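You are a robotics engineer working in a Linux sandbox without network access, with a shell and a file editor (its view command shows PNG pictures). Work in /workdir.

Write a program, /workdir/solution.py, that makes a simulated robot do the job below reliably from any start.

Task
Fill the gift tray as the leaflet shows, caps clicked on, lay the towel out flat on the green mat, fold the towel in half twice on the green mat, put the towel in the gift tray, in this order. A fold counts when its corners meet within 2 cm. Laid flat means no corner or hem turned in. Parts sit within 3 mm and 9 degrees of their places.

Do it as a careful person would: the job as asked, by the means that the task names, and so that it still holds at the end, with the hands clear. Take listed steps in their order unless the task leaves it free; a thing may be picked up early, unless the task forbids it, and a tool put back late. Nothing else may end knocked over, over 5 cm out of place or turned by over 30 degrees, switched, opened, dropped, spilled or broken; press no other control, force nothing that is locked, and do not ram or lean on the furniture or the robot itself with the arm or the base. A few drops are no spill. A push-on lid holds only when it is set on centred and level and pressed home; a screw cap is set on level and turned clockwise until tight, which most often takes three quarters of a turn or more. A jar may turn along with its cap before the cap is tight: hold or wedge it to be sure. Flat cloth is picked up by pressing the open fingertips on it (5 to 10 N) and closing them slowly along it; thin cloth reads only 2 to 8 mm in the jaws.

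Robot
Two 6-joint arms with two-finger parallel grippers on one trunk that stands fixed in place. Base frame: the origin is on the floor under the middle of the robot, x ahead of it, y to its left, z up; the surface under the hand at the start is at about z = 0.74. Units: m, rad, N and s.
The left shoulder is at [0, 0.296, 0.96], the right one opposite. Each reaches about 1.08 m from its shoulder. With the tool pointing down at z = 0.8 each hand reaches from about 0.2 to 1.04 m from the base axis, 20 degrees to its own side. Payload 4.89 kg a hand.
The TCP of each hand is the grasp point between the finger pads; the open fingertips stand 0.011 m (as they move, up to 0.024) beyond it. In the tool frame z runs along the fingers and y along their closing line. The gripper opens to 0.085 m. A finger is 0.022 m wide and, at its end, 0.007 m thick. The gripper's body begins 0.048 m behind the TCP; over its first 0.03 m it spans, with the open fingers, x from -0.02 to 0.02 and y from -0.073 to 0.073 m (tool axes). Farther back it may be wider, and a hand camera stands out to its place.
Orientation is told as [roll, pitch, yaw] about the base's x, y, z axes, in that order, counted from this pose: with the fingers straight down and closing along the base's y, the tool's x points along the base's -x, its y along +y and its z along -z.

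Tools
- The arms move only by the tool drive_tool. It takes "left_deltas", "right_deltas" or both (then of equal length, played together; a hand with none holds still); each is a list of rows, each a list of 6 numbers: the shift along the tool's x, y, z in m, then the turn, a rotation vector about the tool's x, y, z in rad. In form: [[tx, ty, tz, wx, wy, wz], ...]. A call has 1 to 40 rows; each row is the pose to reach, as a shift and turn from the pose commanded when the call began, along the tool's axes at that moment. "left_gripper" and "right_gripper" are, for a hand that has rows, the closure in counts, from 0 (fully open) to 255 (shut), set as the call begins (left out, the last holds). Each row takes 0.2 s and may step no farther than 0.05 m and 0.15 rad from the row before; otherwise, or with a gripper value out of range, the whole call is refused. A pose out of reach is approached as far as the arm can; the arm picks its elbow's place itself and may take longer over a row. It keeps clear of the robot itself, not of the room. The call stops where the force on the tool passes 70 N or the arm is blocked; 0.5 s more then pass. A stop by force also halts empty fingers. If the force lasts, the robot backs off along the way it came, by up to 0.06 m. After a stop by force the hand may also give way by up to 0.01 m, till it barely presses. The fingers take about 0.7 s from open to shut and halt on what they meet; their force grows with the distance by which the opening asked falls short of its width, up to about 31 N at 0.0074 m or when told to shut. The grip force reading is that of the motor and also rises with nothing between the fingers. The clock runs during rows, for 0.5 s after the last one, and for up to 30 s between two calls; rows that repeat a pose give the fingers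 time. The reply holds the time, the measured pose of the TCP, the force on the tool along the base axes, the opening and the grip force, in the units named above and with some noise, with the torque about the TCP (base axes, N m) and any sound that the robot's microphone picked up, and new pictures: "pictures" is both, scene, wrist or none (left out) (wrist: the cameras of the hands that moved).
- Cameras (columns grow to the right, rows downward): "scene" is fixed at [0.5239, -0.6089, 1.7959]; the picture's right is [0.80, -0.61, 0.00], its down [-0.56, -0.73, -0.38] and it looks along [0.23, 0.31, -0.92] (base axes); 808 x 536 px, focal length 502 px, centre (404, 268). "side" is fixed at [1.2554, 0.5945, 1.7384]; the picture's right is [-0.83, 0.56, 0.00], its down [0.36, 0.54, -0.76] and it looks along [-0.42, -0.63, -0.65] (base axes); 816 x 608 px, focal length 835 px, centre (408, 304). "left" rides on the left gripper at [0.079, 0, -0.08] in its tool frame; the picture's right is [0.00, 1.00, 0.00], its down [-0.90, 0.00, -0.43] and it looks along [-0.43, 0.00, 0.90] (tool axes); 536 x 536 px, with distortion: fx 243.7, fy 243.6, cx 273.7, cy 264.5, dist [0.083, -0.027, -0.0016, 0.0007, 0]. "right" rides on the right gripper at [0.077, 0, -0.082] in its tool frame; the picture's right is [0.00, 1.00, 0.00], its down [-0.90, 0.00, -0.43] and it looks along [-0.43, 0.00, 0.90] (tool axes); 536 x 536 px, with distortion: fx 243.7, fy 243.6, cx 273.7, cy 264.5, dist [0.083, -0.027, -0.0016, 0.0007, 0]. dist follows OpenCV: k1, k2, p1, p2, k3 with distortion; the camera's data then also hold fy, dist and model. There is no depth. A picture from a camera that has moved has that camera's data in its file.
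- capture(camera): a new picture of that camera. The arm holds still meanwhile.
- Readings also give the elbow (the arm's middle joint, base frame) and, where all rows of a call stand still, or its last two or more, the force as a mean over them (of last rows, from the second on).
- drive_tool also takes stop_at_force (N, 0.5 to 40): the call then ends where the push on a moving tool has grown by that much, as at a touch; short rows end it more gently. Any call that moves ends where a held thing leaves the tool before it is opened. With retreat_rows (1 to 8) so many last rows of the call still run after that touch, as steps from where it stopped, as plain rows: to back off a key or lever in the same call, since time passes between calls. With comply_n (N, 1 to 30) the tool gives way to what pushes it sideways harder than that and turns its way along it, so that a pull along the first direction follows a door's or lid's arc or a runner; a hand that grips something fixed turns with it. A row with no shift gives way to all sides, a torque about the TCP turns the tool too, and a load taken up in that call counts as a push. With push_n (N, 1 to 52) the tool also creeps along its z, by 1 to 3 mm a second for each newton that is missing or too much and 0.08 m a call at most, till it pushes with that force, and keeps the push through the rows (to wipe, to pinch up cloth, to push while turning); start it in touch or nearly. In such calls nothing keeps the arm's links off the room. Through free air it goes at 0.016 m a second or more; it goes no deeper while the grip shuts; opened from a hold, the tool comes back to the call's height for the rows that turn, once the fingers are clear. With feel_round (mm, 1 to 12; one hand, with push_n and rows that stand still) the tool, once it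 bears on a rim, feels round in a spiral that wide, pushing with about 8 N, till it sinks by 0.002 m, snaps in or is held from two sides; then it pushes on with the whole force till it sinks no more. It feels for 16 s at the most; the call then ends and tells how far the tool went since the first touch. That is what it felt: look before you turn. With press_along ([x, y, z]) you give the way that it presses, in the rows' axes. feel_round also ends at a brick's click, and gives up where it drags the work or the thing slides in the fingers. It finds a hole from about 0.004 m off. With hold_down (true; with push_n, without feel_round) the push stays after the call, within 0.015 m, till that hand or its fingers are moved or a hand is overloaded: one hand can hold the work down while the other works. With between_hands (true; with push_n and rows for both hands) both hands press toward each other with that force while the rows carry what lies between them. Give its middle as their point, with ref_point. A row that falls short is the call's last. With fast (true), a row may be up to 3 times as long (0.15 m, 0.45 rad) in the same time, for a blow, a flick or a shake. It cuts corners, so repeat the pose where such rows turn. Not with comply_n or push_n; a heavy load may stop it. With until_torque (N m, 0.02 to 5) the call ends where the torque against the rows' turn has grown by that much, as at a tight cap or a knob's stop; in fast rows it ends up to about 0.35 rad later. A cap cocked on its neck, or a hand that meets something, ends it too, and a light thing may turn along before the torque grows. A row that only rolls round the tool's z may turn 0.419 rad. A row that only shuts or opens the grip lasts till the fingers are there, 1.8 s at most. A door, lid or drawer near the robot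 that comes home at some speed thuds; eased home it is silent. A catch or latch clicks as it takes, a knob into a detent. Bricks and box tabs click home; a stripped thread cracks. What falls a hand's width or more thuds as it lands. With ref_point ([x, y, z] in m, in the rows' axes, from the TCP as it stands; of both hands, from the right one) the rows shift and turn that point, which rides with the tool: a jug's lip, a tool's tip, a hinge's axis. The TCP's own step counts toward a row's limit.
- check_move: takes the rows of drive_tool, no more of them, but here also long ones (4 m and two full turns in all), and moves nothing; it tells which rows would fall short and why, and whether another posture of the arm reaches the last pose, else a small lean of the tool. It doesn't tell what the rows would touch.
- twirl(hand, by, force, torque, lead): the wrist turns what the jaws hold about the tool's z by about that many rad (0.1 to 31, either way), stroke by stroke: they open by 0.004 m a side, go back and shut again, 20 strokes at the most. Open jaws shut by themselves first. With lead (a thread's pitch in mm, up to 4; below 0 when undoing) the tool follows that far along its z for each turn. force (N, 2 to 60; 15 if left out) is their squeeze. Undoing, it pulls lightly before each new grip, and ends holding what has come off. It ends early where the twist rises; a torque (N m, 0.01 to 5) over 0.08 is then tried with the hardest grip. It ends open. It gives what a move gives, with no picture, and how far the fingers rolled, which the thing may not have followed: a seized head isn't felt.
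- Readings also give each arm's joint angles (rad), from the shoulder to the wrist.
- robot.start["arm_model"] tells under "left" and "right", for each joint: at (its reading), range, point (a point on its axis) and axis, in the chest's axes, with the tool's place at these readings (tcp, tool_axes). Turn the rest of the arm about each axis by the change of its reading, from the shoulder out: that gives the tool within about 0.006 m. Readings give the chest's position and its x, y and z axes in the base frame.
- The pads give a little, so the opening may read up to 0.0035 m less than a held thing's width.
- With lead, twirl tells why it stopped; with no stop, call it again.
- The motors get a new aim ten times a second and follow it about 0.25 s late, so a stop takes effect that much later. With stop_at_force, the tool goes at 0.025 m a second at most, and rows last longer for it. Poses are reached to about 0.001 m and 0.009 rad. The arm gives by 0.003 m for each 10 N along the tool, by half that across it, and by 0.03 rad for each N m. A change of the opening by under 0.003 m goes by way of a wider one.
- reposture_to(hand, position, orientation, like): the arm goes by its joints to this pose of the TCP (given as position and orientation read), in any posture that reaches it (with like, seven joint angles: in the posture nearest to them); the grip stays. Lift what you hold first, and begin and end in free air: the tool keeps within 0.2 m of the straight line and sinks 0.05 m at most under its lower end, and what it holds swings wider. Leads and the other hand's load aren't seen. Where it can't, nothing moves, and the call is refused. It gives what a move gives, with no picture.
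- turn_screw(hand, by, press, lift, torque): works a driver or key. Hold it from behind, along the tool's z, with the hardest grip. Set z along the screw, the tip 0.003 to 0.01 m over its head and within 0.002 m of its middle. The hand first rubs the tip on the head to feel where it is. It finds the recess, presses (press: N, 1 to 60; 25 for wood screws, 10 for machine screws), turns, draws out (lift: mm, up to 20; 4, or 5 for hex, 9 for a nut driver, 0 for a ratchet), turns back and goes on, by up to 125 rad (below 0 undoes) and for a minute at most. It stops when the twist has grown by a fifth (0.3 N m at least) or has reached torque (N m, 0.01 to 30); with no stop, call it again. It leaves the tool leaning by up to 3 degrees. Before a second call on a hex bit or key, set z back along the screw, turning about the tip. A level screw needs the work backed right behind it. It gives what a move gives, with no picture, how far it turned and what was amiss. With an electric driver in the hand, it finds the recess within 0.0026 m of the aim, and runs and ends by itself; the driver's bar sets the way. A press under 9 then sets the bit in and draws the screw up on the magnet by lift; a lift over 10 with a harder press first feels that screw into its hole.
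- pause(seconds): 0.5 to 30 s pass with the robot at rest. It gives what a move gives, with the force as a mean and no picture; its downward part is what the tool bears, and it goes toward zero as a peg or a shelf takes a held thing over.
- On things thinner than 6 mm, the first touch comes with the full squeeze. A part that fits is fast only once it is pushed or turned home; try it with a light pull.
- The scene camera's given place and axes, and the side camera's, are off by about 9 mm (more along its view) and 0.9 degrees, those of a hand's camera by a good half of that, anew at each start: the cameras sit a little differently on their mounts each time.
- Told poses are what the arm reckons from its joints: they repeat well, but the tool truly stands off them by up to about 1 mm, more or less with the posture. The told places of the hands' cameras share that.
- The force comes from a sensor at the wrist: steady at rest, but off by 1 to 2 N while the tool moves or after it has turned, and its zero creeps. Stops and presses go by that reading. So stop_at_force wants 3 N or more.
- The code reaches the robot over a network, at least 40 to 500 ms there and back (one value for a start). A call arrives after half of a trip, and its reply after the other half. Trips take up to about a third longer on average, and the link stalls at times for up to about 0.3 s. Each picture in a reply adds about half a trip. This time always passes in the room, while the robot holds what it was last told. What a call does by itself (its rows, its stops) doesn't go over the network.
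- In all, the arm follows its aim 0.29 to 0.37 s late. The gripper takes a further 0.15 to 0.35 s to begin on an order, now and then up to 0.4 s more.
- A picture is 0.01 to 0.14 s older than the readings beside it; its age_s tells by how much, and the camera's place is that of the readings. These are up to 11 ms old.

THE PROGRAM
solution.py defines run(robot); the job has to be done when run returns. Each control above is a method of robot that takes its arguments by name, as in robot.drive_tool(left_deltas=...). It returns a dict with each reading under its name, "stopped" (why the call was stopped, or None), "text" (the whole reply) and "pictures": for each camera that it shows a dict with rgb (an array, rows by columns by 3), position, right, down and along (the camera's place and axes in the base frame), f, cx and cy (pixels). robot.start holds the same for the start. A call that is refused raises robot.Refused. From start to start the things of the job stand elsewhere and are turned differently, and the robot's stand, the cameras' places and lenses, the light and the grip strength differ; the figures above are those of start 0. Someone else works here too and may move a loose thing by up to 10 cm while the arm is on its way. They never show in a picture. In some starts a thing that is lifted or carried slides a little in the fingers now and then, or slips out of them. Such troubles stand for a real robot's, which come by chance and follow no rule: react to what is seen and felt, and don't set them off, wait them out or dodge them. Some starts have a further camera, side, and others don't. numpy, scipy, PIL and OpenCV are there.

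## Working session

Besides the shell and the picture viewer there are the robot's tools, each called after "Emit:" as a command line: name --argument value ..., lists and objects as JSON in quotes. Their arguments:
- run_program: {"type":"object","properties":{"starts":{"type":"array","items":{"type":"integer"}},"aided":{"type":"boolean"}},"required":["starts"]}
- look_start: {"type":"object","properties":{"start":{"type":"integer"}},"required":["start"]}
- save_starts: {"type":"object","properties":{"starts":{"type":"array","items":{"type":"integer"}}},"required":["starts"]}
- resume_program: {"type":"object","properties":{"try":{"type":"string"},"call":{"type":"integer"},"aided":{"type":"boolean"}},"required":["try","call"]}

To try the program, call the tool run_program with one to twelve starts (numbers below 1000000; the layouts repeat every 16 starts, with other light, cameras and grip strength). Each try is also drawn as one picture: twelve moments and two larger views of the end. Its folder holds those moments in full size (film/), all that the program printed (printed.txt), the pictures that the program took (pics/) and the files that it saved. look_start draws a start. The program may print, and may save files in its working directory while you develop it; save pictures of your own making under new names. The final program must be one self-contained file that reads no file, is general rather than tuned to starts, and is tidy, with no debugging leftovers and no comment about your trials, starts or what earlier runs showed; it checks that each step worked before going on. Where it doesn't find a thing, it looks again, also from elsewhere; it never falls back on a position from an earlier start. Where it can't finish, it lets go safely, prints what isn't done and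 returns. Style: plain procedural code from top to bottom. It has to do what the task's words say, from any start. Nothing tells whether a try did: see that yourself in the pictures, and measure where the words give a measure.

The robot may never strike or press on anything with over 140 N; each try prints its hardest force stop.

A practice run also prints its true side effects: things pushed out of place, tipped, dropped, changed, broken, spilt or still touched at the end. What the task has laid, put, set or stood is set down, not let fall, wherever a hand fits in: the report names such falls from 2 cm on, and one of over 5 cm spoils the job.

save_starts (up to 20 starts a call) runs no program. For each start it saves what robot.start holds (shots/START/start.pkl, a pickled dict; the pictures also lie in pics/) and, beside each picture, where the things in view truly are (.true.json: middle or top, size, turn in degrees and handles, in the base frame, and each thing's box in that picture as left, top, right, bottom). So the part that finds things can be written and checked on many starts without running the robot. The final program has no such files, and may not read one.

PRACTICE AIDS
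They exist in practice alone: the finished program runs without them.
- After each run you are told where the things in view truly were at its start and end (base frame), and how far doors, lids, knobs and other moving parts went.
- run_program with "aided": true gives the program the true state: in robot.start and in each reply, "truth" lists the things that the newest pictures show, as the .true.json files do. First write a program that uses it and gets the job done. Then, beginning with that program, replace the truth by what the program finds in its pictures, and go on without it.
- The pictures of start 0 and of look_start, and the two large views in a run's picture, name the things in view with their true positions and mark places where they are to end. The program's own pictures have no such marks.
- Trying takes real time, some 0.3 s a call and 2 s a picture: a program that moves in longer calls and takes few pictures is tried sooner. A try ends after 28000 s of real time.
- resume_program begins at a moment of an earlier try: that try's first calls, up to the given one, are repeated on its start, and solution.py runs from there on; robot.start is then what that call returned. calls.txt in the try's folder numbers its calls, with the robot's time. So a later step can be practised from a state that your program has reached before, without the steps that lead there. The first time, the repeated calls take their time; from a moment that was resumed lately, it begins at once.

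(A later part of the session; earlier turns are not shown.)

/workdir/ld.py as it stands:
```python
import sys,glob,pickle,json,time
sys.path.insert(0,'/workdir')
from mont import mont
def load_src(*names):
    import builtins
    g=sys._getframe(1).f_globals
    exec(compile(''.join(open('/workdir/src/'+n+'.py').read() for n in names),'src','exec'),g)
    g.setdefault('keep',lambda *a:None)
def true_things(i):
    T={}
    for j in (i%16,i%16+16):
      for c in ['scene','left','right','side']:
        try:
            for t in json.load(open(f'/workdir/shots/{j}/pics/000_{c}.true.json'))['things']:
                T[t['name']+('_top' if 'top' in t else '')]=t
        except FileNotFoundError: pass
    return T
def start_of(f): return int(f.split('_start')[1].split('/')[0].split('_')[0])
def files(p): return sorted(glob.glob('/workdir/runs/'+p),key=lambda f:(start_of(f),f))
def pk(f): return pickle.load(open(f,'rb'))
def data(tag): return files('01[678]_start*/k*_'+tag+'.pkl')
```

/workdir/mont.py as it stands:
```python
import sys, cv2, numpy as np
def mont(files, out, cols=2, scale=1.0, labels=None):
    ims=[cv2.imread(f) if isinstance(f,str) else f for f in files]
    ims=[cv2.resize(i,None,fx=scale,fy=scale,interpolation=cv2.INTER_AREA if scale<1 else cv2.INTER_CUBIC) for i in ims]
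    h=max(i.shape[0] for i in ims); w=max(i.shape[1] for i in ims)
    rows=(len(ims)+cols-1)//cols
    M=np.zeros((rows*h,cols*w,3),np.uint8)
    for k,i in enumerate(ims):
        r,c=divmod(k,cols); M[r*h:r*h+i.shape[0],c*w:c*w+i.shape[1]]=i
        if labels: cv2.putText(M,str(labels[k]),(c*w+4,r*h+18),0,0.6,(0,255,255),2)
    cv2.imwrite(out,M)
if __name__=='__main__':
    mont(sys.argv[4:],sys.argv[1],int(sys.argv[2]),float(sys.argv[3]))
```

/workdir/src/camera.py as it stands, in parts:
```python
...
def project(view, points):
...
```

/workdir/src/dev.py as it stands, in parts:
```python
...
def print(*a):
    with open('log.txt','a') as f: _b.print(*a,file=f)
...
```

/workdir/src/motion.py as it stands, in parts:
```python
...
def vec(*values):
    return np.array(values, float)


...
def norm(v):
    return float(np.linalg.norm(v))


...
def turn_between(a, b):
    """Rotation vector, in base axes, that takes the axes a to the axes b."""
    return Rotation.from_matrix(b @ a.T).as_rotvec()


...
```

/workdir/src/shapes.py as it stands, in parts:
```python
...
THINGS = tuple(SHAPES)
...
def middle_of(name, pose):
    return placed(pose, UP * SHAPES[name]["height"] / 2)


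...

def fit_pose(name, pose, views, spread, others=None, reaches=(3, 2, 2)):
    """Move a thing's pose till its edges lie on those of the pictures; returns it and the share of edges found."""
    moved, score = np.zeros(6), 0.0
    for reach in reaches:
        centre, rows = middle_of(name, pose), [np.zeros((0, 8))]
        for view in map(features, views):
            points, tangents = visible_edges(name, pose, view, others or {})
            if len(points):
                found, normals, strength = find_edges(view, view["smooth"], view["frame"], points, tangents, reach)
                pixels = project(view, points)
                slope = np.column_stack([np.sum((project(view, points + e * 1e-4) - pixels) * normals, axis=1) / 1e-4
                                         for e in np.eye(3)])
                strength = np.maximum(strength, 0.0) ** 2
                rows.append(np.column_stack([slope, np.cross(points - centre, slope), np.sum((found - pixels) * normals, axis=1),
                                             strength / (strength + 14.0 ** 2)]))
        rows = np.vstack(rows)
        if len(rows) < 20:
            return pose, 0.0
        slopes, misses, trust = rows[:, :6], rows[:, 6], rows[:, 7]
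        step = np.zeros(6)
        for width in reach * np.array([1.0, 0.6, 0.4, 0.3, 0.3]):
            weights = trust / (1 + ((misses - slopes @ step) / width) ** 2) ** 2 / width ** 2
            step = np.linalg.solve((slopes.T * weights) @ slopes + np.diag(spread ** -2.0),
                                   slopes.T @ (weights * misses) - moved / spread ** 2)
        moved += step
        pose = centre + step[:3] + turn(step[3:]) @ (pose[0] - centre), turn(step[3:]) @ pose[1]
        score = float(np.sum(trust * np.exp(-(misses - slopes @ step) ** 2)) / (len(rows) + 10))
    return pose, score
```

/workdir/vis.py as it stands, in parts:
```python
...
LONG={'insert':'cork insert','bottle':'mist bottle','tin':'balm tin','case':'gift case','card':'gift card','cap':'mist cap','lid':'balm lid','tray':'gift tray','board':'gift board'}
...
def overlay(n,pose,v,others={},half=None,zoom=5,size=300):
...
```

```bash
cd /workdir && for s in 1 24; do echo "--- $s"; grep -v 'search\|calib' runs/020_start$s/log.txt | cut -c1-230 | head -48; done
```

```text
--- 1
  7.749e-01 -9.070e-02  7.388e-01 -2.800e-03  3.490e-01  4.692e-01] 0.14940636696105758 1215
===== insert
   refit tray true [0.785, -0.445, 0.752] y -90.0 t 0 err [ 0.2  0.8 -1.1] yaw -0.1 tilt 0.1 0.9
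   locate insert true [0.854, -0.766, 0.764] y 122.0 t 5 err [-0.   1.1 -2.3] yaw 121.8 tilt 4.4 0.8
[at insert] t=90.2 real=135 stop= | r [0.8539, -0.767, 0.7854] o=0.0692 F=[0.4, 0.1, -0.3] 
[shut] t=92.5 real=139 stop= | r [0.8539, -0.767, 0.7855] o=0.0549 F=[0.4, 0.1, 0.3] 
[lifted] t=95.0 real=144 stop=row 5 (right hand): the held thing left the tool; t | r [0.854, -0.767, 0.8056] o=0.0 F=[0.1, 0.6, 0.7] 
   expected insert true [0.856, -0.765, 0.764] y 123.0 t 5 err [-2.  -0.3 17.7] yaw 121.9 tilt 4.2
   in hand insert true [0.856, -0.765, 0.764] y 123.0 t 5 err [-1.3 -0.6 17.7] yaw 122.5 tilt 3.5 0.14
   expected insert true [0.856, -0.765, 0.764] y 123.0 t 5 err [ 65.3 319.8  20.7] yaw -90.3 tilt 0.3
   in hand insert true [0.856, -0.765, 0.764] y 123.0 t 5 err [ 64.  319.3  20.8] yaw -90.1 tilt 0.3 0.26
[down -0.0058] t=104.8 real=155 stop= | r [0.9213, -0.4449, 0.7789] o=0.0 F=[-0.3, 0.8, 0.1] 
   goal insert true [0.856, -0.765, 0.764] y 123.0 t 5 err [ 65.7 320.5  -3.2] yaw -90.1 tilt 0.1
   before release insert true [0.856, -0.765, 0.764] y 123.0 t 5 err [ 65.7 320.5  -3.2] yaw -90.1 tilt 0.1
   released insert true [0.856, -0.765, 0.764] y 123.0 t 5 err [ 65.7 320.5  -3.2] yaw -90.1 tilt 0.1
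===== tin
   refit insert true [0.856, -0.765, 0.764] y 123.0 t 5 err [ 68.2 323.   -3.3] yaw -90.4 tilt 0.1 0.33
   locate tin true [0.899, -0.581, 0.767] y 97.0 t 0 err [ 1.5  0.1 -0.2] yaw 2.8 tilt 10.2 0.75
[at tin] t=132.7 real=183 stop= | r [0.8977, -0.5812, 0.7887] o=0.0484 F=[-0.4, 0.3, -0.2] 
[shut] t=135.1 real=186 stop= | r [0.8976, -0.5811, 0.7889] o=0.0343 F=[-0.7, 1.0, -0.1] 
[lifted] t=137.0 real=189 stop= | r [0.8973, -0.581, 0.8087] o=0.0343 F=[-1.2, -0.3, -1.2] 
   expected tin true [0.9, -0.58, 0.787] y 97.0 t 0 err [-0.  -0.8 -0.3] yaw 2.8 tilt 9.8
   in hand tin true [0.9, -0.58, 0.787] y 97.0 t 0 err [-0.5  1.   0.3] yaw 2.7 tilt 9.2 0.48
   expected tin true [0.923, -0.453, 0.799] y 124.0 t 10 err [ 0.8 -0.2 -0.2] yaw -90.5 tilt 0.2
   in hand tin true [0.923, -0.453, 0.799] y 124.0 t 10 err [ 2.   0.  -0.5] yaw -90.5 tilt 2.3 0.41
   insert here insert true [0.856, -0.765, 0.764] y 123.0 t 5 err [ 68.9 322.5  -3.8] yaw -89.9 tilt 1.0 0.3263104905817419
[down -0.0063] t=143.0 real=198 stop= | r [0.9255, -0.4545, 0.7965] o=0.0343 F=[-0.6, -0.4, -0.2] 
   goal tin true [0.923, -0.453, 0.775] y 124.0 t 10 err [ 1.2 -0.4  5.7] yaw -90.4 tilt 0.1
   before release tin true [0.923, -0.453, 0.775] y 124.0 t 10 err [ 1.2 -0.4  5.7] yaw -90.4 tilt 0.1
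   released tin true [0.921, -0.445, 0.762] y 121.0 t 0 err [ 3.2 -8.4 18.7] yaw -90.4 tilt 0.1
===== bottle
   refit insert true [0.856, -0.765, 0.764] y 123.0 t 5 err [ 67.5 322.9  -3.2] yaw -89.7 tilt 0.1 0.26
   locate bottle true [0.686, -0.744, 0.78] y -60.0 t 0 err [ 0.1  1.  -0.4] yaw 3.6 tilt 0.0 0.63
[at bottle] t=170.3 real=230 stop= | r [0.6856, -0.7428, 0.7968] o=0.04 F=[-1.0, 0.1, 0.2] 
[shut] t=172.7 real=233 stop= | r [0.6856, -0.7428, 0.7971] o=0.026 F=[-0.7, 0.1, 0.6] 
[lifted] t=174.6 real=236 stop= | r [0.6854, -0.7427, 0.8171] o=0.026 F=[-0.3, 0.4, -0.6] 
   expected bottle true [0.686, -0.743, 0.8] y -60.0 t 0 err [-0.6  0.3 -0.4] yaw 3.4 tilt 0.2
   in hand bottle true [0.686, -0.743, 0.8] y -60.0 t 0 err [ 0.1 -0.  -0.9] yaw 3.4 tilt 0.2 0.59
   expected bottle true [0.924, -0.504, 0.823] y -78.0 t 0 err [-0.4  1.1 -0.6] yaw -89.8 tilt 0.1
   in hand bottle true [0.924, -0.504, 0.823] y -78.0 t 0 err [-0.5  1.7 -0.5] yaw -89.8 tilt 0.7 0.52
   insert here insert true [0.856, -0.765, 0.764] y 123.0 t 5 err [ 67.4 323.5  -3.7] yaw -90.3 tilt 0.5 0.27758062860238825
[down -0.0058] t=183.1 real=247 stop= | r [0.9238, -0.5028, 0.8065] o=0.026 F=[0.7, 0.4, -0.4] 
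   goal bottle true [0.924, -0.504, 0.789] y -78.0 t 0 err [-0.2  0.9  5.8] yaw -89.7 tilt 0.1
   before release bottle true [0.924, -0.504, 0.789] y -78.0 t 0 err [-0.2  0.9  5.8] yaw -89.7 tilt 0.1
   released bottle true [0.924, -0.503, 0.786] y -78.0 t 0 err [-0.2 -0.1  8.8] yaw -89.7 tilt 0.1
===== lid
   refit tin true [0.921, -0.445, 0.762] y 121.0 t 0 err [ 2.7 -8.6 18.5] yaw -90.3 tilt 0.1 0.12
   locate lid true [0.83, -0.616, 0.757] y -142.0 t 0 err [ 0.2  0.6 -0.3] yaw -20.5 tilt 0.0 0.46
--- 24
  7.735e-01 -9.110e-02  7.388e-01 -7.000e-04  3.489e-01  4.690e-01] 0.11434946287928954 1182
===== insert
   refit tray true [0.785, -0.445, 0.752] y -90.0 t 0 err [-0.9 -0.4 -1.5] yaw 0.0 tilt 0.1 0.83
   locate insert true [0.884, -0.691, 0.767] y 16.0 t 0 err [-0.1 -0.2 -1.7] yaw 16.2 tilt 0.0 0.66
[at insert] t=80.0 real=120 stop= | r [0.8837, -0.6908, 0.7885] o=0.0692 F=[-0.6, -0.3, 0.1] 
[shut] t=82.1 real=122 stop= | r [0.8837, -0.6907, 0.7887] o=0.0548 F=[-0.5, 0.1, 0.2] 
[lifted] t=84.4 real=126 stop=row 5 (right hand): the held thing left the tool; t | r [0.8834, -0.6908, 0.8084] o=0.0 F=[-0.8, -0.8, -0.2] 
   expected insert true [0.884, -0.689, 0.767] y 16.0 t 0 err [-0.6 -1.8 17.5] yaw 16.3 tilt 0.1
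   in hand insert true [0.884, -0.689, 0.767] y 16.0 t 0 err [-0.6 -1.4 18.2] yaw 16.3 tilt 0.4 0.3
   expected insert true [0.884, -0.689, 0.767] y 16.0 t 0 err [ 36.9 243.5  17.4] yaw -90.0 tilt 0.3
   in hand insert true [0.884, -0.689, 0.767] y 16.0 t 0 err [ 37.1 244.6  19.1] yaw -90.0 tilt 2.3 0.28
[down -0.0060] t=92.0 real=134 stop= | r [0.9211, -0.4451, 0.7783] o=0.0 F=[-0.1, -1.1, -0.1] 
   goal insert true [0.884, -0.689, 0.767] y 16.0 t 0 err [ 36.6 243.6  -6.6] yaw -90.0 tilt 0.1
   before release insert true [0.884, -0.689, 0.767] y 16.0 t 0 err [ 36.6 243.6  -6.6] yaw -90.0 tilt 0.1
   released insert true [0.884, -0.689, 0.767] y 16.0 t 0 err [ 36.6 243.6  -6.6] yaw -90.0 tilt 0.1
===== tin
   refit insert true [0.884, -0.689, 0.767] y 16.0 t 0 err [ 38.7 244.7  -6.6] yaw -89.9 tilt 0.1 0.23
   locate tin true [0.75, -0.76, 0.756] y 64.0 t 0 err [-0.9 -0.2 -0.4] yaw -9.3 tilt 0.0 0.63
[at tin] t=116.3 real=161 stop= | r [0.7496, -0.7604, 0.7767] o=0.0484 F=[-0.8, 0.4, 0.0] 
[shut] t=118.4 real=164 stop= | r [0.7496, -0.7604, 0.7768] o=0.0336 F=[-1.7, 0.3, -0.2] 
[lifted] t=120.2 real=167 stop= | r [0.7495, -0.7603, 0.7968] o=0.0336 F=[-1.3, 0.6, -0.5] 
   expected tin true [0.75, -0.76, 0.776] y 64.0 t 0 err [-0.5 -0.4 -0.3] yaw -9.4 tilt 0.2
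   in hand tin true [0.75, -0.76, 0.776] y 64.0 t 0 err [-1.6  0.7  0.3] yaw -9.4 tilt 1.6 0.75
   expected tin true [0.923, -0.455, 0.799] y 119.0 t 0 err [-0.3 -0.8 -0.5] yaw -90.0 tilt 0.1
   in hand tin true [0.923, -0.455, 0.799] y 119.0 t 0 err [-2.1 -0.5  0.1] yaw -90.0 tilt 0.9 0.71
   insert here insert true [0.884, -0.689, 0.767] y 16.0 t 0 err [ 37.6 245.   -8. ] yaw -89.6 tilt 0.3 0.2743146186948502
[down -0.0056] t=127.5 real=178 stop= | r [0.9227, -0.4558, 0.796] o=0.0336 F=[-0.3, -0.3, -0.5] 
   goal tin true [0.923, -0.455, 0.775] y 119.0 t 0 err [-0.3 -0.7  5.5] yaw -89.9 tilt 0.1
   before release tin true [0.923, -0.455, 0.775] y 119.0 t 0 err [-0.3 -0.7  5.5] yaw -89.9 tilt 0.1
   released tin true [0.923, -0.455, 0.762] y 121.0 t 0 err [-0.3 -0.7 18.5] yaw -89.9 tilt 0.1
===== bottle
   refit insert true [0.884, -0.689, 0.767] y 16.0 t 0 err [ 38.1 246.   -6.7] yaw -89.8 tilt 0.1 0.27
   locate bottle true [0.676, -0.675, 0.791] y -57.0 t 0 err [-1.   0.1 -0.3] yaw -15.5 tilt 0.0 0.65
[at bottle] t=152.7 real=207 stop= | r [0.675, -0.6747, 0.8082] o=0.0396 F=[-0.4, 0.1, 0.2] 
[shut] t=154.8 real=210 stop= | r [0.675, -0.6747, 0.8083] o=0.0256 F=[-0.2, 0.2, 0.4] 
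[lifted] t=156.5 real=213 stop= | r [0.6751, -0.6746, 0.8281] o=0.0256 F=[-0.3, 0.4, -0.8] 
   expected bottle true [0.676, -0.675, 0.811] y -57.0 t 0 err [-0.9  0.4 -0.4] yaw -15.5 tilt 0.2
   in hand bottle true [0.676, -0.675, 0.811] y -57.0 t 0 err [-1.9  0.3 -1.1] yaw -15.4 tilt 0.6 0.48
   expected bottle true [0.923, -0.504, 0.818] y -86.0 t 0 err [-0.8  0.3  4.1] yaw -89.5 tilt 0.4
   in hand bottle true [0.923, -0.504, 0.818] y -86.0 t 0 err [-2.2  1.4  3.3] yaw -89.4 tilt 0.8 0.33
   insert here insert true [0.884, -0.689, 0.767] y 16.0 t 0 err [ 37.5 245.1  -5.5] yaw -89.9 tilt 0.8 0.30671927125101955
[down -0.0046] t=163.9 real=223 stop= | r [0.9224, -0.5038, 0.8072] o=0.0256 F=[-0.4, -0.2, 2.0] 
   goal bottle true [0.923, -0.504, 0.786] y -87.0 t 0 err [-0.7  0.   8.3] yaw -89.8 tilt 0.1
   before release bottle true [0.923, -0.504, 0.786] y -87.0 t 0 err [-0.7  0.   8.3] yaw -89.8 tilt 0.1
   released bottle true [0.923, -0.504, 0.786] y -87.0 t 0 err [-0.7  0.   8.3] yaw -89.8 tilt 0.1
===== lid
   refit tin true [0.923, -0.455, 0.762] y 121.0 t 0 err [-2.9 -0.6 18. ] yaw -89.8 tilt 0.5 0.2
   locate lid true [0.735, -0.655, 0.757] y 29.0 t 0 err [-1.1 -0.4 -0.3] yaw 13.7 tilt 0.0 0.53
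```

```bash
cd /workdir && for s in 2 24; do echo "--- $s"; sed -n '/===== card/,/===== case/p' runs/020_start$s/log.txt | cut -c1-250; done; echo --- 9;  sed -n '/===== cap/,/===== case/p' runs/020_start9/log.txt | cut -c1-250; cat runs/020_start9/printed.txt | tail -20
```

```text
--- 2
===== card
   refit insert true [0.923, -0.443, 0.762] y -90.0 t 0 err [ 0.4 -0.1 -0.2] yaw -90.1 tilt 0.0 0.76
   locate card true [0.637, -0.685, 0.777] y -180.0 t 0 err [ 1.   0.4 -0.1] yaw -0.1 tilt 0.0 0.56
[at card] t=266.8 real=384 stop= | r [0.6381, -0.684, 0.8044] o=0.0172 F=[-0.4, 1.2, -0.2] 
[shut] t=269.1 real=387 stop= | r [0.6379, -0.684, 0.8044] o=0.0024 F=[-1.6, 0.8, -0.3] 
[lifted] t=270.8 real=390 stop= | r [0.638, -0.6842, 0.8244] o=0.0024 F=[-1.0, 0.0, -0.2] 
   expected card true [0.638, -0.685, 0.797] y -180.0 t 0 err [-0.1  0.9 -0.5] yaw -0.0 tilt 0.2
   in hand card true [0.638, -0.685, 0.797] y -180.0 t 0 err [ 0.4  0.1 -0.9] yaw -0.2 tilt 0.4 0.8
[go_to stopped] t=275.1 real=396 stop=row 19 (right hand): the held thing left the tool;  | r [0.8824, -0.4125, 0.8505] o=0.0 F=[1.0, -0.2, 1.0] 
   expected card true [0.829, -0.467, 0.747] y 40.0 t 90 err [53.3 54.7 75.6] yaw -103.0 tilt 0.5
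   in hand card true [0.829, -0.467, 0.747] y 40.0 t 90 err [53.6 55.7 75.6] yaw -103.4 tilt 0.5 0.2
   insert here insert true [0.923, -0.443, 0.762] y -90.0 t 0 err [-0.9 -0.2 -0.2] yaw -90.6 tilt 0.9 0.7893778202146664
[down -0.0076] t=280.9 real=402 stop= | r [0.9229, -0.3705, 0.8061] o=0.0 F=[-0.2, -0.5, 0.3] 
   goal card true [0.829, -0.467, 0.747] y 40.0 t 90 err [94.6 99.9 38.8] yaw -90.1 tilt 0.0
   before release card true [0.829, -0.467, 0.747] y 40.0 t 90 err [94.6 99.9 38.8] yaw -90.1 tilt 0.0
   released card true [0.829, -0.467, 0.747] y 40.0 t 90 err [94.6 99.9 38.8] yaw -90.1 tilt 0.0
===== case
--- 24
===== card
   refit insert true [0.884, -0.689, 0.767] y 16.0 t 0 err [ 38.7 246.   -6.6] yaw -89.8 tilt 0.1 0.25
   locate card true [0.637, -0.685, 0.777] y -180.0 t 0 err [-1.   0.7 -0.1] yaw 0.2 tilt 0.0 0.49
[at card] t=264.2 real=360 stop= | r [0.6362, -0.6842, 0.8046] o=0.0168 F=[0.2, 0.0, 0.4] 
[shut] t=266.5 real=362 stop= | r [0.6363, -0.6842, 0.8046] o=0.0024 F=[0.8, 0.1, 0.1] 
[lifted] t=268.2 real=365 stop= | r [0.6362, -0.6842, 0.8239] o=0.0024 F=[-0.2, -0.4, -0.7] 
   expected card true [0.637, -0.685, 0.797] y -180.0 t 0 err [-0.7  0.9 -1. ] yaw 0.2 tilt 0.3
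   in hand card true [0.637, -0.685, 0.797] y -180.0 t 0 err [-1.1 -0.2 -1.4] yaw 0.1 tilt 0.7 0.68
[go_to stopped] t=271.6 real=370 stop=row 14 (right hand): the held thing left the tool;  | r [0.807, -0.4939, 0.8479] o=0.0 F=[0.9, 3.8, 1.4] 
   expected card true [0.74, -0.552, 0.762] y -90.0 t 68 err [67.  58.1 58. ] yaw -126.2 tilt 0.0
   in hand card true [0.74, -0.552, 0.762] y -90.0 t 68 err [65.9 59.2 57.9] yaw -125.8 tilt 0.4 0.15
   insert here insert true [0.884, -0.689, 0.767] y 16.0 t 0 err [ 38.3 244.6  -6.7] yaw -89.8 tilt 0.3 0.21028043034563218
[down -0.0057] t=284.9 real=383 stop= | r [0.922, -0.3693, 0.8066] o=0.0 F=[0.4, -0.1, 0.4] 
   goal card true [0.74, -0.552, 0.762] y -90.0 t 68 err [182.4 185.   22.4] yaw -89.8 tilt 0.1
   before release card true [0.74, -0.552, 0.762] y -90.0 t 68 err [182.4 185.   22.4] yaw -89.8 tilt 0.1
   released card true [0.74, -0.552, 0.762] y -90.0 t 68 err [182.4 185.   22.4] yaw -89.8 tilt 0.1
===== case
--- 9
===== cap
   refit bottle true [0.921, -0.456, 0.796] y -43.0 t 0 err [-0.4 -0.  -1.5] yaw -89.9 tilt 0.3 0.71
   locate cap true [0.59, -0.638, 0.753] y -82.0 t 90 err [-0.9  0.4 -1.7] yaw 103.2 tilt 90.6 0.62
[at cap] t=277.0 real=364 stop= | r [0.5714, -0.6401, 0.7677] o=0.039 F=[0.0, 0.1, 0.2] 
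[shut] t=279.4 real=366 stop= | r [0.5714, -0.6401, 0.7678] o=0.0256 F=[-0.1, 0.1, 0.2] 
[lifted] t=281.4 real=370 stop= | r [0.5715, -0.6397, 0.7883] o=0.0256 F=[0.2, 0.0, -0.4] 
   expected cap true [0.59, -0.637, 0.774] y -82.0 t 90 err [-0.9 -0.2 -1.9] yaw -52.6 tilt 90.1
   in hand cap true [0.59, -0.637, 0.774] y -82.0 t 90 err [-0.3  0.2 -1.6] yaw -26.1 tilt 90.2 0.6
[go_to stopped] t=285.6 real=377 stop=row 16 (right hand): the held thing left the tool;  | r [0.766, -0.5442, 0.8831] o=0.0 F=[2.8, 1.6, 2.6] 
   expected cap true [0.9, -0.549, 0.764] y -166.0 t 90 err [-123.2   14.4   99.9] yaw -68.4 tilt 49.1
   in hand cap true [0.9, -0.549, 0.764] y -166.0 t 90 err [-122.9   13.    99.9] yaw -68.3 tilt 49.1 0.23
[down -0.0033] t=299.7 real=394 stop=row 18 (right hand): the force on the tool changed  | r [0.9112, -0.4745, 0.843] o=0.0 F=[-1.3, 0.1, 3.9] 
   goal cap true [1.307, -0.546, 0.753] y 176.0 t 90 err [-386.3   90.1   75.5] yaw -89.9 tilt 0.3
[pressed [-0.0053 -0.0023 -0.0289]] t=303.2 real=400 stop= | r [0.9113, -0.4738, 0.8174] o=0.0 F=[0.2, 0.5, 0.6] 
   before release cap true [1.307, -0.546, 0.753] y 176.0 t 90 err [-386.3   90.1   75.5] yaw -89.9 tilt 0.3
   released cap true [1.307, -0.546, 0.753] y 176.0 t 90 err [-386.3   90.1   75.5] yaw -89.9 tilt 0.3
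===== card
   refit insert true [0.943, -0.388, 0.762] y -87.0 t 0 err [-21.5  -4.1  -1.2] yaw -90.1 tilt 0.0 0.13
   locate card true [0.637, -0.635, 0.777] y -180.0 t 0 err [-0.3  0.5 -0.1] yaw 0.2 tilt 0.0 0.46
[at card] t=331.4 real=430 stop= | r [0.6366, -0.6344, 0.8045] o=0.0176 F=[0.0, -0.2, 0.2] 
[shut] t=334.0 real=433 stop= | r [0.6368, -0.6344, 0.8046] o=0.0026 F=[1.0, 0.1, 0.4] 
[lifted] t=336.0 real=437 stop= | r [0.6366, -0.6345, 0.8244] o=0.0026 F=[-0.7, -0.2, -0.2] 
   expected card true [0.637, -0.635, 0.797] y -180.0 t 0 err [-0.3  0.4 -0.5] yaw 0.2 tilt 0.3
   in hand card true [0.637, -0.635, 0.797] y -180.0 t 0 err [-0.9  0.1 -0.7] yaw -0.3 tilt 0.7 0.75
   expected card true [0.922, -0.316, 0.809] y -90.0 t 0 err [-0.5 -0.  -0.2] yaw -90.2 tilt 0.3
   in hand card true [0.922, -0.316, 0.809] y -90.0 t 0 err [-0.6  0.3 -0.3] yaw -90.4 tilt 0.7 0.59
   insert here insert true [0.943, -0.388, 0.762] y -87.0 t 0 err [-21.   -4.   -1.3] yaw -89.2 tilt 0.9 0.17569457598235894
[down 0.0187] t=343.6 real=448 stop=row 5 (right hand): the force on the tool changed b | r [0.9213, -0.3162, 0.8314] o=0.0026 F=[-0.3, -0.3, 0.5] 
   goal card true [0.922, -0.316, 0.804] y -90.0 t 0 err [ -0.4  -0.1 -19.2] yaw -90.1 tilt 0.0
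[pushed [-0.0002 -0.      0.0186]] t=347.2 real=455 stop= | r [0.9215, -0.3161, 0.8313] o=0.0026 F=[-1.4, 0.0, 7.1] 
[felt [0.003  0.0011 0.0183]] t=364.7 real=497 stop= | r [0.9247, -0.315, 0.831] o=0.0026 F=[-1.3, 1.7, 7.5] {'the right tool went since the first touch': [0.0032, 0.0009, -0.0002]}
   before release card true [0.925, -0.315, 0.804] y -91.0 t 0 err [ -3.4  -1.1 -19.2] yaw -90.1 tilt 0.0
   released card true [0.949, -0.315, 0.793] y -88.0 t 51 err [-27.4  -1.1  -8.2] yaw -90.1 tilt 0.0
===== case
```

```bash
cd /workdir; python - <<'E'
import re,glob
from ld import *
for f in files('0[12][90]_start*/log.txt'):
    for l in open(f):
        m=re.match(r'\s+expected (\w+) true .* y (\S+) t (\d+) err \[([^\]]*)\] yaw (\S+) tilt (\S+)',l)
        if m:
            e=[float(x) for x in m[4].split()]
            if 2<max(map(abs,e))<15 or (max(map(abs,e))<15 and abs(float(m[3])-float(m[6]))>3): print(f[14:28],l.strip()[:120])
E
python - <<'E'
from vis import *
ims=[]
for f in files('020_start*/k*_locate_card.pkl')[:3]:
    vs,T,th=pk(f)
    for v in vs: ims.append(overlay('card',th['card'],dict(v),{'x':None} and {},size=260)); 
for f in files('020_start*/k*_lying.pkl')[:2]:
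    vs,T,th=pk(f)
    for v in vs:
        c=project(v,middle_of('cap',th['cap'])).astype(int); im=v['rgb'][max(0,c[1]-35):c[1]+35,max(0,c[0]-35):c[0]+35,::-1]; ims.append(cv2.resize(im,(260,260),interpolation=cv2.INTER_CUBIC))
mont(ims,'v/a.png',6)
E
```

```text
020_start0/log expected cap true [0.921, -0.459, 0.851] y -68.0 t 0 err [0.5 0.2 2.3] yaw -90.2 tilt 0.5
020_start1/log expected tin true [0.9, -0.58, 0.787] y 97.0 t 0 err [-0.  -0.8 -0.3] yaw 2.8 tilt 9.8
020_start1/log expected tin true [0.923, -0.453, 0.799] y 124.0 t 10 err [ 0.8 -0.2 -0.2] yaw -90.5 tilt 0.2
020_start2/log expected cap true [0.923, -0.504, 0.855] y -116.0 t 1 err [-0.6 -0.4 -2.4] yaw -90.3 tilt 0.5
020_start2/log expected case true [0.971, -0.621, 0.775] y 177.0 t 22 err [ 0.6  0.  -2.1] yaw 87.2 tilt 20.2
020_start2/log expected case true [0.746, -0.443, 0.775] y 119.0 t 0 err [ 0.9  0.1 -1.1] yaw 29.7 tilt 11.2
020_start2/log expected case true [0.923, -0.402, 0.793] y -1.0 t 11 err [-0.2 -0.9 -0.6] yaw -90.2 tilt 0.3
019_start3/log expected case true [0.953, -0.647, 0.779] y 151.0 t 0 err [ 1.  -0.3 -2.6] yaw 151.6 tilt 0.2
019_start3/log expected case true [0.926, -0.404, 0.791] y -91.0 t 1 err [ 0.5  1.4 -2.8] yaw -90.8 tilt 0.3
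020_start4/log expected cap true [0.634, -0.586, 0.774] y -98.0 t 89 err [-1.   0.6 -3.8] yaw 121.4 tilt 89.9
020_start4/log expected cap true [0.97, -0.457, 0.852] y -165.0 t 1 err [0.5 2.8 0.1] yaw -89.7 tilt 0.5
020_start4/log expected card true [0.687, -0.635, 0.797] y -180.0 t 0 err [-0.5  2.4  0.1] yaw 0.3 tilt 0.1
020_start4/log expected card true [0.974, -0.316, 0.81] y -90.0 t 1 err [-2.3  0.1 -0.6] yaw -90.4 tilt 0.3
020_start5/log expected lid true [0.833, -0.587, 0.777] y 171.0 t 1 err [ 2.2 -0.3 -2.8] yaw -14.5 tilt 12.0
020_start5/log expected lid true [0.974, -0.456, 0.811] y 67.0 t 11 err [-0.9 -0.6 -2.3] yaw -90.0 tilt 1.1
020_start9/log expected insert true [0.921, -0.393, 0.786] y -90.0 t 1 err [ 0.1 -2.6 -0.8] yaw -90.2 tilt 0.1
020_start9/log expected case true [0.987, -0.567, 0.768] y 160.0 t 0 err [ 2.8 -1.1 -3.4] yaw 160.1 tilt 0.1
020_start9/log expected case true [0.923, -0.355, 0.792] y -90.0 t 0 err [ 0.3  2.  -3.9] yaw -89.9 tilt 0.1
020_start10/lo expected insert true [1.033, -0.63, 0.776] y 57.0 t 5 err [-5.3 -4.4  7.3] yaw 71.8 tilt 9.8
020_start10/lo expected insert true [0.794, -0.387, 0.776] y 136.0 t 13 err [ 2.2 -7.7  5.2] yaw 150.1 tilt 0.0
020_start10/lo expected tin true [0.875, -0.735, 0.776] y 180.0 t 0 err [ 2.6 -0.7 -1.6] yaw -2.0 tilt 0.4
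020_start10/lo expected tin true [0.971, -0.406, 0.8] y -178.0 t 0 err [ 2.1 -0.4 -0.7] yaw -89.2 tilt 0.3
020_start13/lo expected tin true [0.802, -0.752, 0.775] y 9.0 t 0 err [ 0.4  0.8 -4.1] yaw 7.2 tilt 0.3
020_start13/lo expected tin true [0.92, -0.457, 0.799] y 92.0 t 1 err [-1.  -0.3 -4.4] yaw -90.0 tilt 0.5
020_start14/lo expected case true [0.885, -0.604, 0.78] y -33.0 t 0 err [-0.8  0.7 -4.3] yaw -33.5 tilt 0.1
020_start14/lo expected case true [0.97, -0.405, 0.792] y -90.0 t 0 err [ 0.5  1.3 -4.6] yaw -90.2 tilt 0.2
020_start24/lo expected bottle true [0.923, -0.504, 0.818] y -86.0 t 0 err [-0.8  0.3  4.1] yaw -89.5 tilt 0.4
020_start24/lo expected case true [1.003, -0.602, 0.769] y 21.0 t 0 err [-4.6 -1.7  0. ] yaw 20.5 tilt 0.2
020_start24/lo expected case true [0.923, -0.41, 0.791] y -89.0 t 0 err [-0.6  4.1  0.1] yaw -89.9 tilt 0.2
020_start31/lo expected bottle true [0.718, -0.77, 0.8] y 57.0 t 0 err [ 0.5 -0.4 -4.2] yaw 16.1 tilt 0.4
020_start31/lo expected bottle true [0.919, -0.505, 0.823] y 41.0 t 0 err [ 0.3 -0.2 -4.5] yaw -89.6 tilt 0.3
020_start31/lo expected cap true [0.583, -0.61, 0.774] y 100.0 t 90 err [-0.7  0.  -3.1] yaw -169.6 tilt 90.0
020_start31/lo expected cap true [0.919, -0.51, 0.85] y 22.0 t 1 err [0.8 2.8 0.7] yaw -89.9 tilt 0.6
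020_start31/lo expected case true [0.794, -0.594, 0.78] y -93.0 t 0 err [ 0.1 -2.1 -3.9] yaw -92.6 tilt 0.1
020_start31/lo expected case true [0.921, -0.403, 0.792] y -90.0 t 0 err [-0.1 -1.3 -3.9] yaw -90.3 tilt 0.4
```

View /workdir/v/a.png

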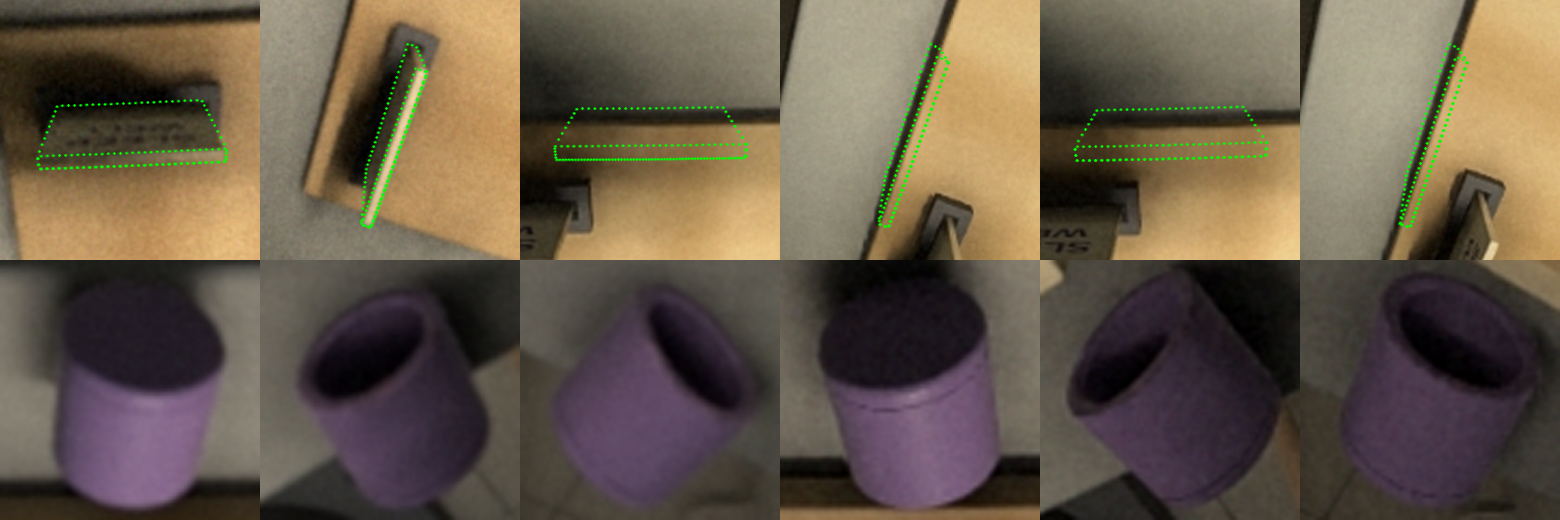

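```bash
cd /workdir && python - <<'E'
import re
s=open('src/shapes.py').read()
s=s.replace('''def fit_pose(name, pose, views, spread, others=None, reaches=(3, 2, 2)):
    """Move a thing's pose till its edges lie on those of the pictures; returns it and the share of edges found."""
    moved, score = np.zeros(6), 0.0
''','''def fit_pose(name, pose, views, spread, others=None, reaches=(3, 2, 2), axes=np.eye(3)):
    """Move a thing's pose till its edges lie on those of the pictures; returns it and the share of edges found.

    spread tells how far it may shift along the given axes and turn about them.
    """
    both = np.kron(np.eye(2), axes)
    moved, score, stiffness = np.zeros(6), 0.0, (both / spread ** 2) @ both.T
''').replace('''            step = np.linalg.solve((slopes.T * weights) @ slopes + np.diag(spread ** -2.0),
                                   slopes.T @ (weights * misses) - moved / spread ** 2)''','''            step = np.linalg.solve((slopes.T * weights) @ slopes + stiffness, slopes.T @ (weights * misses) - stiffness @ moved)''')
open('src/shapes.py','w').write(s)
E
cat > t20.py <<'E'
import os; os.environ['OMP_NUM_THREADS']='1'; os.environ['OPENBLAS_NUM_THREADS']='1'
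from vis import *
SP=vec(0.004,0.0005,0.004,0.01,float(sys.argv[1]),0.01)
res={}
for f in files('0[12][90]_start*/k*_hand_*.pkl'):
    n=f.split('_')[-1][:-4]; v,T,th,exp=pk(f); t=np.array(T[LONG[n]]['centre'])
    R=v['tool'][1]; e0=(middle_of(n,exp)-t)@R*1000
    if norm(e0)>8: continue
    others={k:p for k,p in th.items() if k in THINGS and k!=n}
    fits=[fit_pose(n,(exp[0]+R@vec(x,0,z),exp[1]),[v],SP,others,(5,3,2,2),R) for x in (-.003,0,.003) for z in (-.003,0,.003)]
    p,s=max(fits,key=lambda f:f[1]); e=(middle_of(n,p)-t)@R*1000
    res.setdefault(n,[]).append((start_of(f),e0,e,s,math.degrees((turn_between(exp[1],p[1])@R)[1])))
for n,L in res.items():
    E=np.array([l[2] for l in L]); E0=np.array([l[1] for l in L])
    print(n,len(L),'nominal rms',np.sqrt((E0**2).mean(0)).round(1),'fit mean',E.mean(0).round(1),'sd',E.std(0).round(1),'score',np.percentile([l[3] for l in L],[0,10,50]).round(2),'rot sd %.1f'%np.std([l[4] for l in L]))
    print('    ',' '.join(f'{l[0]}:({l[1][0]:.0f},{l[1][2]:.0f})>({l[2][0]:.1f},{l[2][2]:.1f})' for l in L))
E
python t20.py 0.05
```

```text
insert 22 nominal rms [1.3 0.4 0.8] fit mean [0.8 0.  1.3] sd [0.7 0.6 0.5] score [0.48 0.51 0.6 ] rot sd 0.4
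     0:(-0,1)>(0.4,1.9) 0:(0,1)>(2.3,1.7) 2:(1,1)>(0.4,0.9) 2:(1,1)>(1.6,1.1) 3:(0,1)>(0.2,1.5) 3:(1,0)>(0.9,1.0) 4:(2,-0)>(1.2,0.9) 4:(2,-0)>(0.3,0.3) 5:(-0,0)>(0.1,1.2) 5:(-0,1)>(0.9,0.8) 9:(2,1)>(1.7,1.9) 9:(3,1)>(1.4,1.9) 10:(-0,1)>(0.3,1.1) 10:(1,0)>(1.2,1.0) 11:(0,1)>(-0.4,2.4) 11:(-0,1)>(-0.7,2.1) 13:(1,1)>(1.0,1.3) 13:(2,1)>(0.6,1.3) 14:(0,1)>(0.4,0.9) 14:(0,0)>(0.4,0.4) 31:(2,1)>(0.6,1.5) 31:(2,1)>(2.0,0.9)
tin 26 nominal rms [1.  0.4 1.4] fit mean [ 1.1  0.  -0.9] sd [1.8 0.5 1.6] score [0.44 0.57 0.71] rot sd 1.2
     0:(-0,0)>(2.0,-1.6) 0:(-0,0)>(1.9,-1.4) 1:(-1,0)>(3.5,-2.6) 1:(-1,0)>(-6.9,6.5) 2:(-1,-1)>(-0.1,-0.4) 2:(-1,-1)>(0.4,-1.5) 3:(-1,-0)>(0.2,-0.2) 3:(-0,-0)>(0.7,-0.8) 4:(2,-0)>(2.4,-1.3) 4:(2,0)>(1.9,-1.6) 5:(-0,2)>(1.0,-1.1) 5:(0,1)>(1.2,-1.7) 9:(0,-2)>(1.6,-1.0) 9:(0,-1)>(1.2,-0.7) 10:(-2,2)>(0.2,-0.7) 10:(-2,1)>(1.1,-1.9) 11:(-0,0)>(0.9,-0.5) 11:(0,0)>(2.4,-1.5) 13:(1,4)>(1.8,-2.1) 13:(1,4)>(2.2,-1.5) 14:(1,-0)>(1.5,-1.5) 14:(1,-0)>(2.1,-2.0) 24:(-0,0)>(1.3,-0.4) 24:(0,1)>(1.9,-0.1) 31:(-1,-0)>(0.9,-1.6) 31:(-1,0)>(0.9,-0.7)
bottle 26 nominal rms [0.8 0.2 1.5] fit mean [0.4 0.  0.5] sd [1.4 0.4 1. ] score [0.46 0.49 0.52] rot sd 1.2
     0:(1,0)>(-1.2,2.9) 0:(1,1)>(2.8,1.2) 1:(1,0)>(-0.6,1.5) 1:(1,1)>(1.8,0.4) 2:(-0,-1)>(-2.3,1.9) 2:(0,-0)>(3.7,-1.2) 3:(-1,0)>(0.2,0.1) 3:(-1,-1)>(1.3,-0.3) 4:(1,1)>(0.5,0.6) 4:(1,-0)>(-2.3,-1.4) 5:(-1,0)>(-1.8,1.5) 5:(0,-0)>(0.6,-0.4) 9:(1,0)>(-0.1,1.5) 9:(1,-0)>(1.4,-0.7) 10:(-0,-1)>(-1.3,0.5) 10:(1,-1)>(0.7,-0.1) 11:(1,0)>(0.7,1.0) 11:(1,0)>(0.9,1.1) 13:(0,-0)>(-0.2,1.0) 13:(1,-0)>(2.0,-0.8) 14:(0,0)>(0.7,0.2) 14:(0,-0)>(0.2,-0.0) 24:(1,0)>(0.8,2.2) 24:(1,-4)>(1.5,-0.1) 31:(-1,4)>(-1.0,1.0) 31:(-0,4)>(0.6,-0.2)
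lid 24 nominal rms [1.3 0.4 1. ] fit mean [0.3 0.1 1.2] sd [0.8 0.6 0.9] score [0.55 0.57 0.65] rot sd 2.2
     0:(1,1)>(-0.4,2.1) 0:(1,-0)>(0.1,1.0) 2:(1,-1)>(-0.7,1.5) 2:(-0,-1)>(0.7,-1.0) 3:(2,1)>(-0.9,1.7) 3:(2,1)>(0.8,1.4) 4:(1,-0)>(0.5,1.0) 4:(0,0)>(0.3,1.2) 5:(-2,3)>(-0.9,1.7) 5:(-1,2)>(1.3,1.2) 9:(2,1)>(0.7,1.6) 9:(1,1)>(-0.0,1.2) 10:(-0,1)>(-0.3,1.1) 10:(-1,0)>(-0.8,1.6) 11:(-0,1)>(-0.4,2.4) 11:(-1,1)>(1.4,-0.0) 13:(1,1)>(1.0,1.3) 13:(1,0)>(1.3,-0.9) 14:(2,-0)>(1.0,0.1) 14:(2,-1)>(1.4,0.2) 24:(1,-0)>(0.9,2.7) 24:(1,-0)>(1.4,1.7) 31:(1,1)>(-0.7,2.1) 31:(2,1)>(0.0,1.8)
cap 23 nominal rms [1.4 0.4 1.3] fit mean [0.1 0.1 0.9] sd [1.1 0.5 0.8] score [0.43 0.56 0.64] rot sd 1.5
     0:(0,-2)>(0.4,1.1) 0:(-0,-2)>(0.5,0.4) 1:(1,0)>(0.5,1.3) 1:(1,0)>(0.6,1.1) 2:(1,2)>(1.2,-0.3) 2:(0,2)>(-1.6,1.7) 3:(-1,-1)>(0.6,0.7) 3:(-1,-2)>(-0.1,-0.0) 4:(3,2)>(0.6,0.7) 4:(2,2)>(-2.3,2.0) 5:(-0,1)>(-0.4,1.4) 5:(-0,-0)>(-0.2,0.2) 9:(2,1)>(1.5,0.3) 10:(-1,-0)>(-0.8,1.0) 10:(-0,-1)>(-0.7,0.7) 13:(1,1)>(1.3,-0.5) 13:(1,1)>(1.3,0.8) 14:(0,0)>(0.5,0.2) 14:(1,0)>(0.5,-0.4) 24:(-0,-0)>(1.1,1.3) 24:(-0,-1)>(0.2,2.0) 31:(3,2)>(0.8,1.4) 31:(3,2)>(-2.8,2.9)
card 20 nominal rms [1.  0.4 1. ] fit mean [-1.4  0.1  4.1] sd [2.2 0.6 2.7] score [0.56 0.58 0.67] rot sd 1.2
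     0:(-1,-1)>(-0.9,1.1) 0:(0,-1)>(-0.0,4.2) 2:(1,1)>(-1.9,5.3) 3:(0,2)>(5.0,-0.9) 3:(0,2)>(-1.5,2.2) 4:(2,-0)>(-1.3,4.2) 4:(2,0)>(0.1,2.6) 5:(-1,-1)>(-0.3,2.3) 5:(-1,-1)>(-3.6,2.6) 9:(0,0)>(-1.8,4.6) 9:(1,0)>(-1.1,3.9) 10:(1,0)>(-3.7,8.0) 10:(1,0)>(-4.0,7.1) 13:(-0,0)>(0.7,0.2) 13:(0,-0)>(1.7,1.4) 14:(1,1)>(-1.9,5.3) 14:(1,1)>(-2.0,3.9) 24:(1,1)>(-3.0,7.4) 31:(1,-2)>(-3.8,7.8) 31:(1,-2)>(-3.7,9.1)
case 24 nominal rms [1.6 0.4 2.4] fit mean [-0.  -0.2  0.9] sd [1.6 0.5 2. ] score [0.37 0.53 0.61] rot sd 1.4
     0:(1,1)>(-1.5,3.5) 0:(2,-0)>(2.5,-1.2) 0:(-0,1)>(-0.2,1.2) 0:(-0,0)>(2.2,-1.5) 2:(-0,2)>(-3.6,5.5) 2:(-1,3)>(-4.6,6.6) 2:(-1,1)>(0.3,-1.0) 2:(-1,1)>(0.3,-1.0) 3:(-1,3)>(-0.4,1.0) 3:(-1,3)>(-1.3,1.2) 4:(1,-0)>(0.7,0.1) 4:(1,0)>(-0.1,-0.2) 9:(-2,4)>(0.9,-0.2) 9:(-1,4)>(0.9,1.1) 10:(-0,0)>(-0.1,-0.3) 10:(-1,-0)>(1.2,-0.6) 13:(1,0)>(1.4,0.5) 13:(0,1)>(-0.8,1.3) 14:(1,4)>(0.4,0.1) 14:(1,5)>(0.0,0.1) 24:(5,-1)>(0.3,3.3) 24:(4,-1)>(2.3,-0.6) 31:(-2,4)>(-1.5,1.7) 31:(-1,4)>(-0.1,1.0)
```

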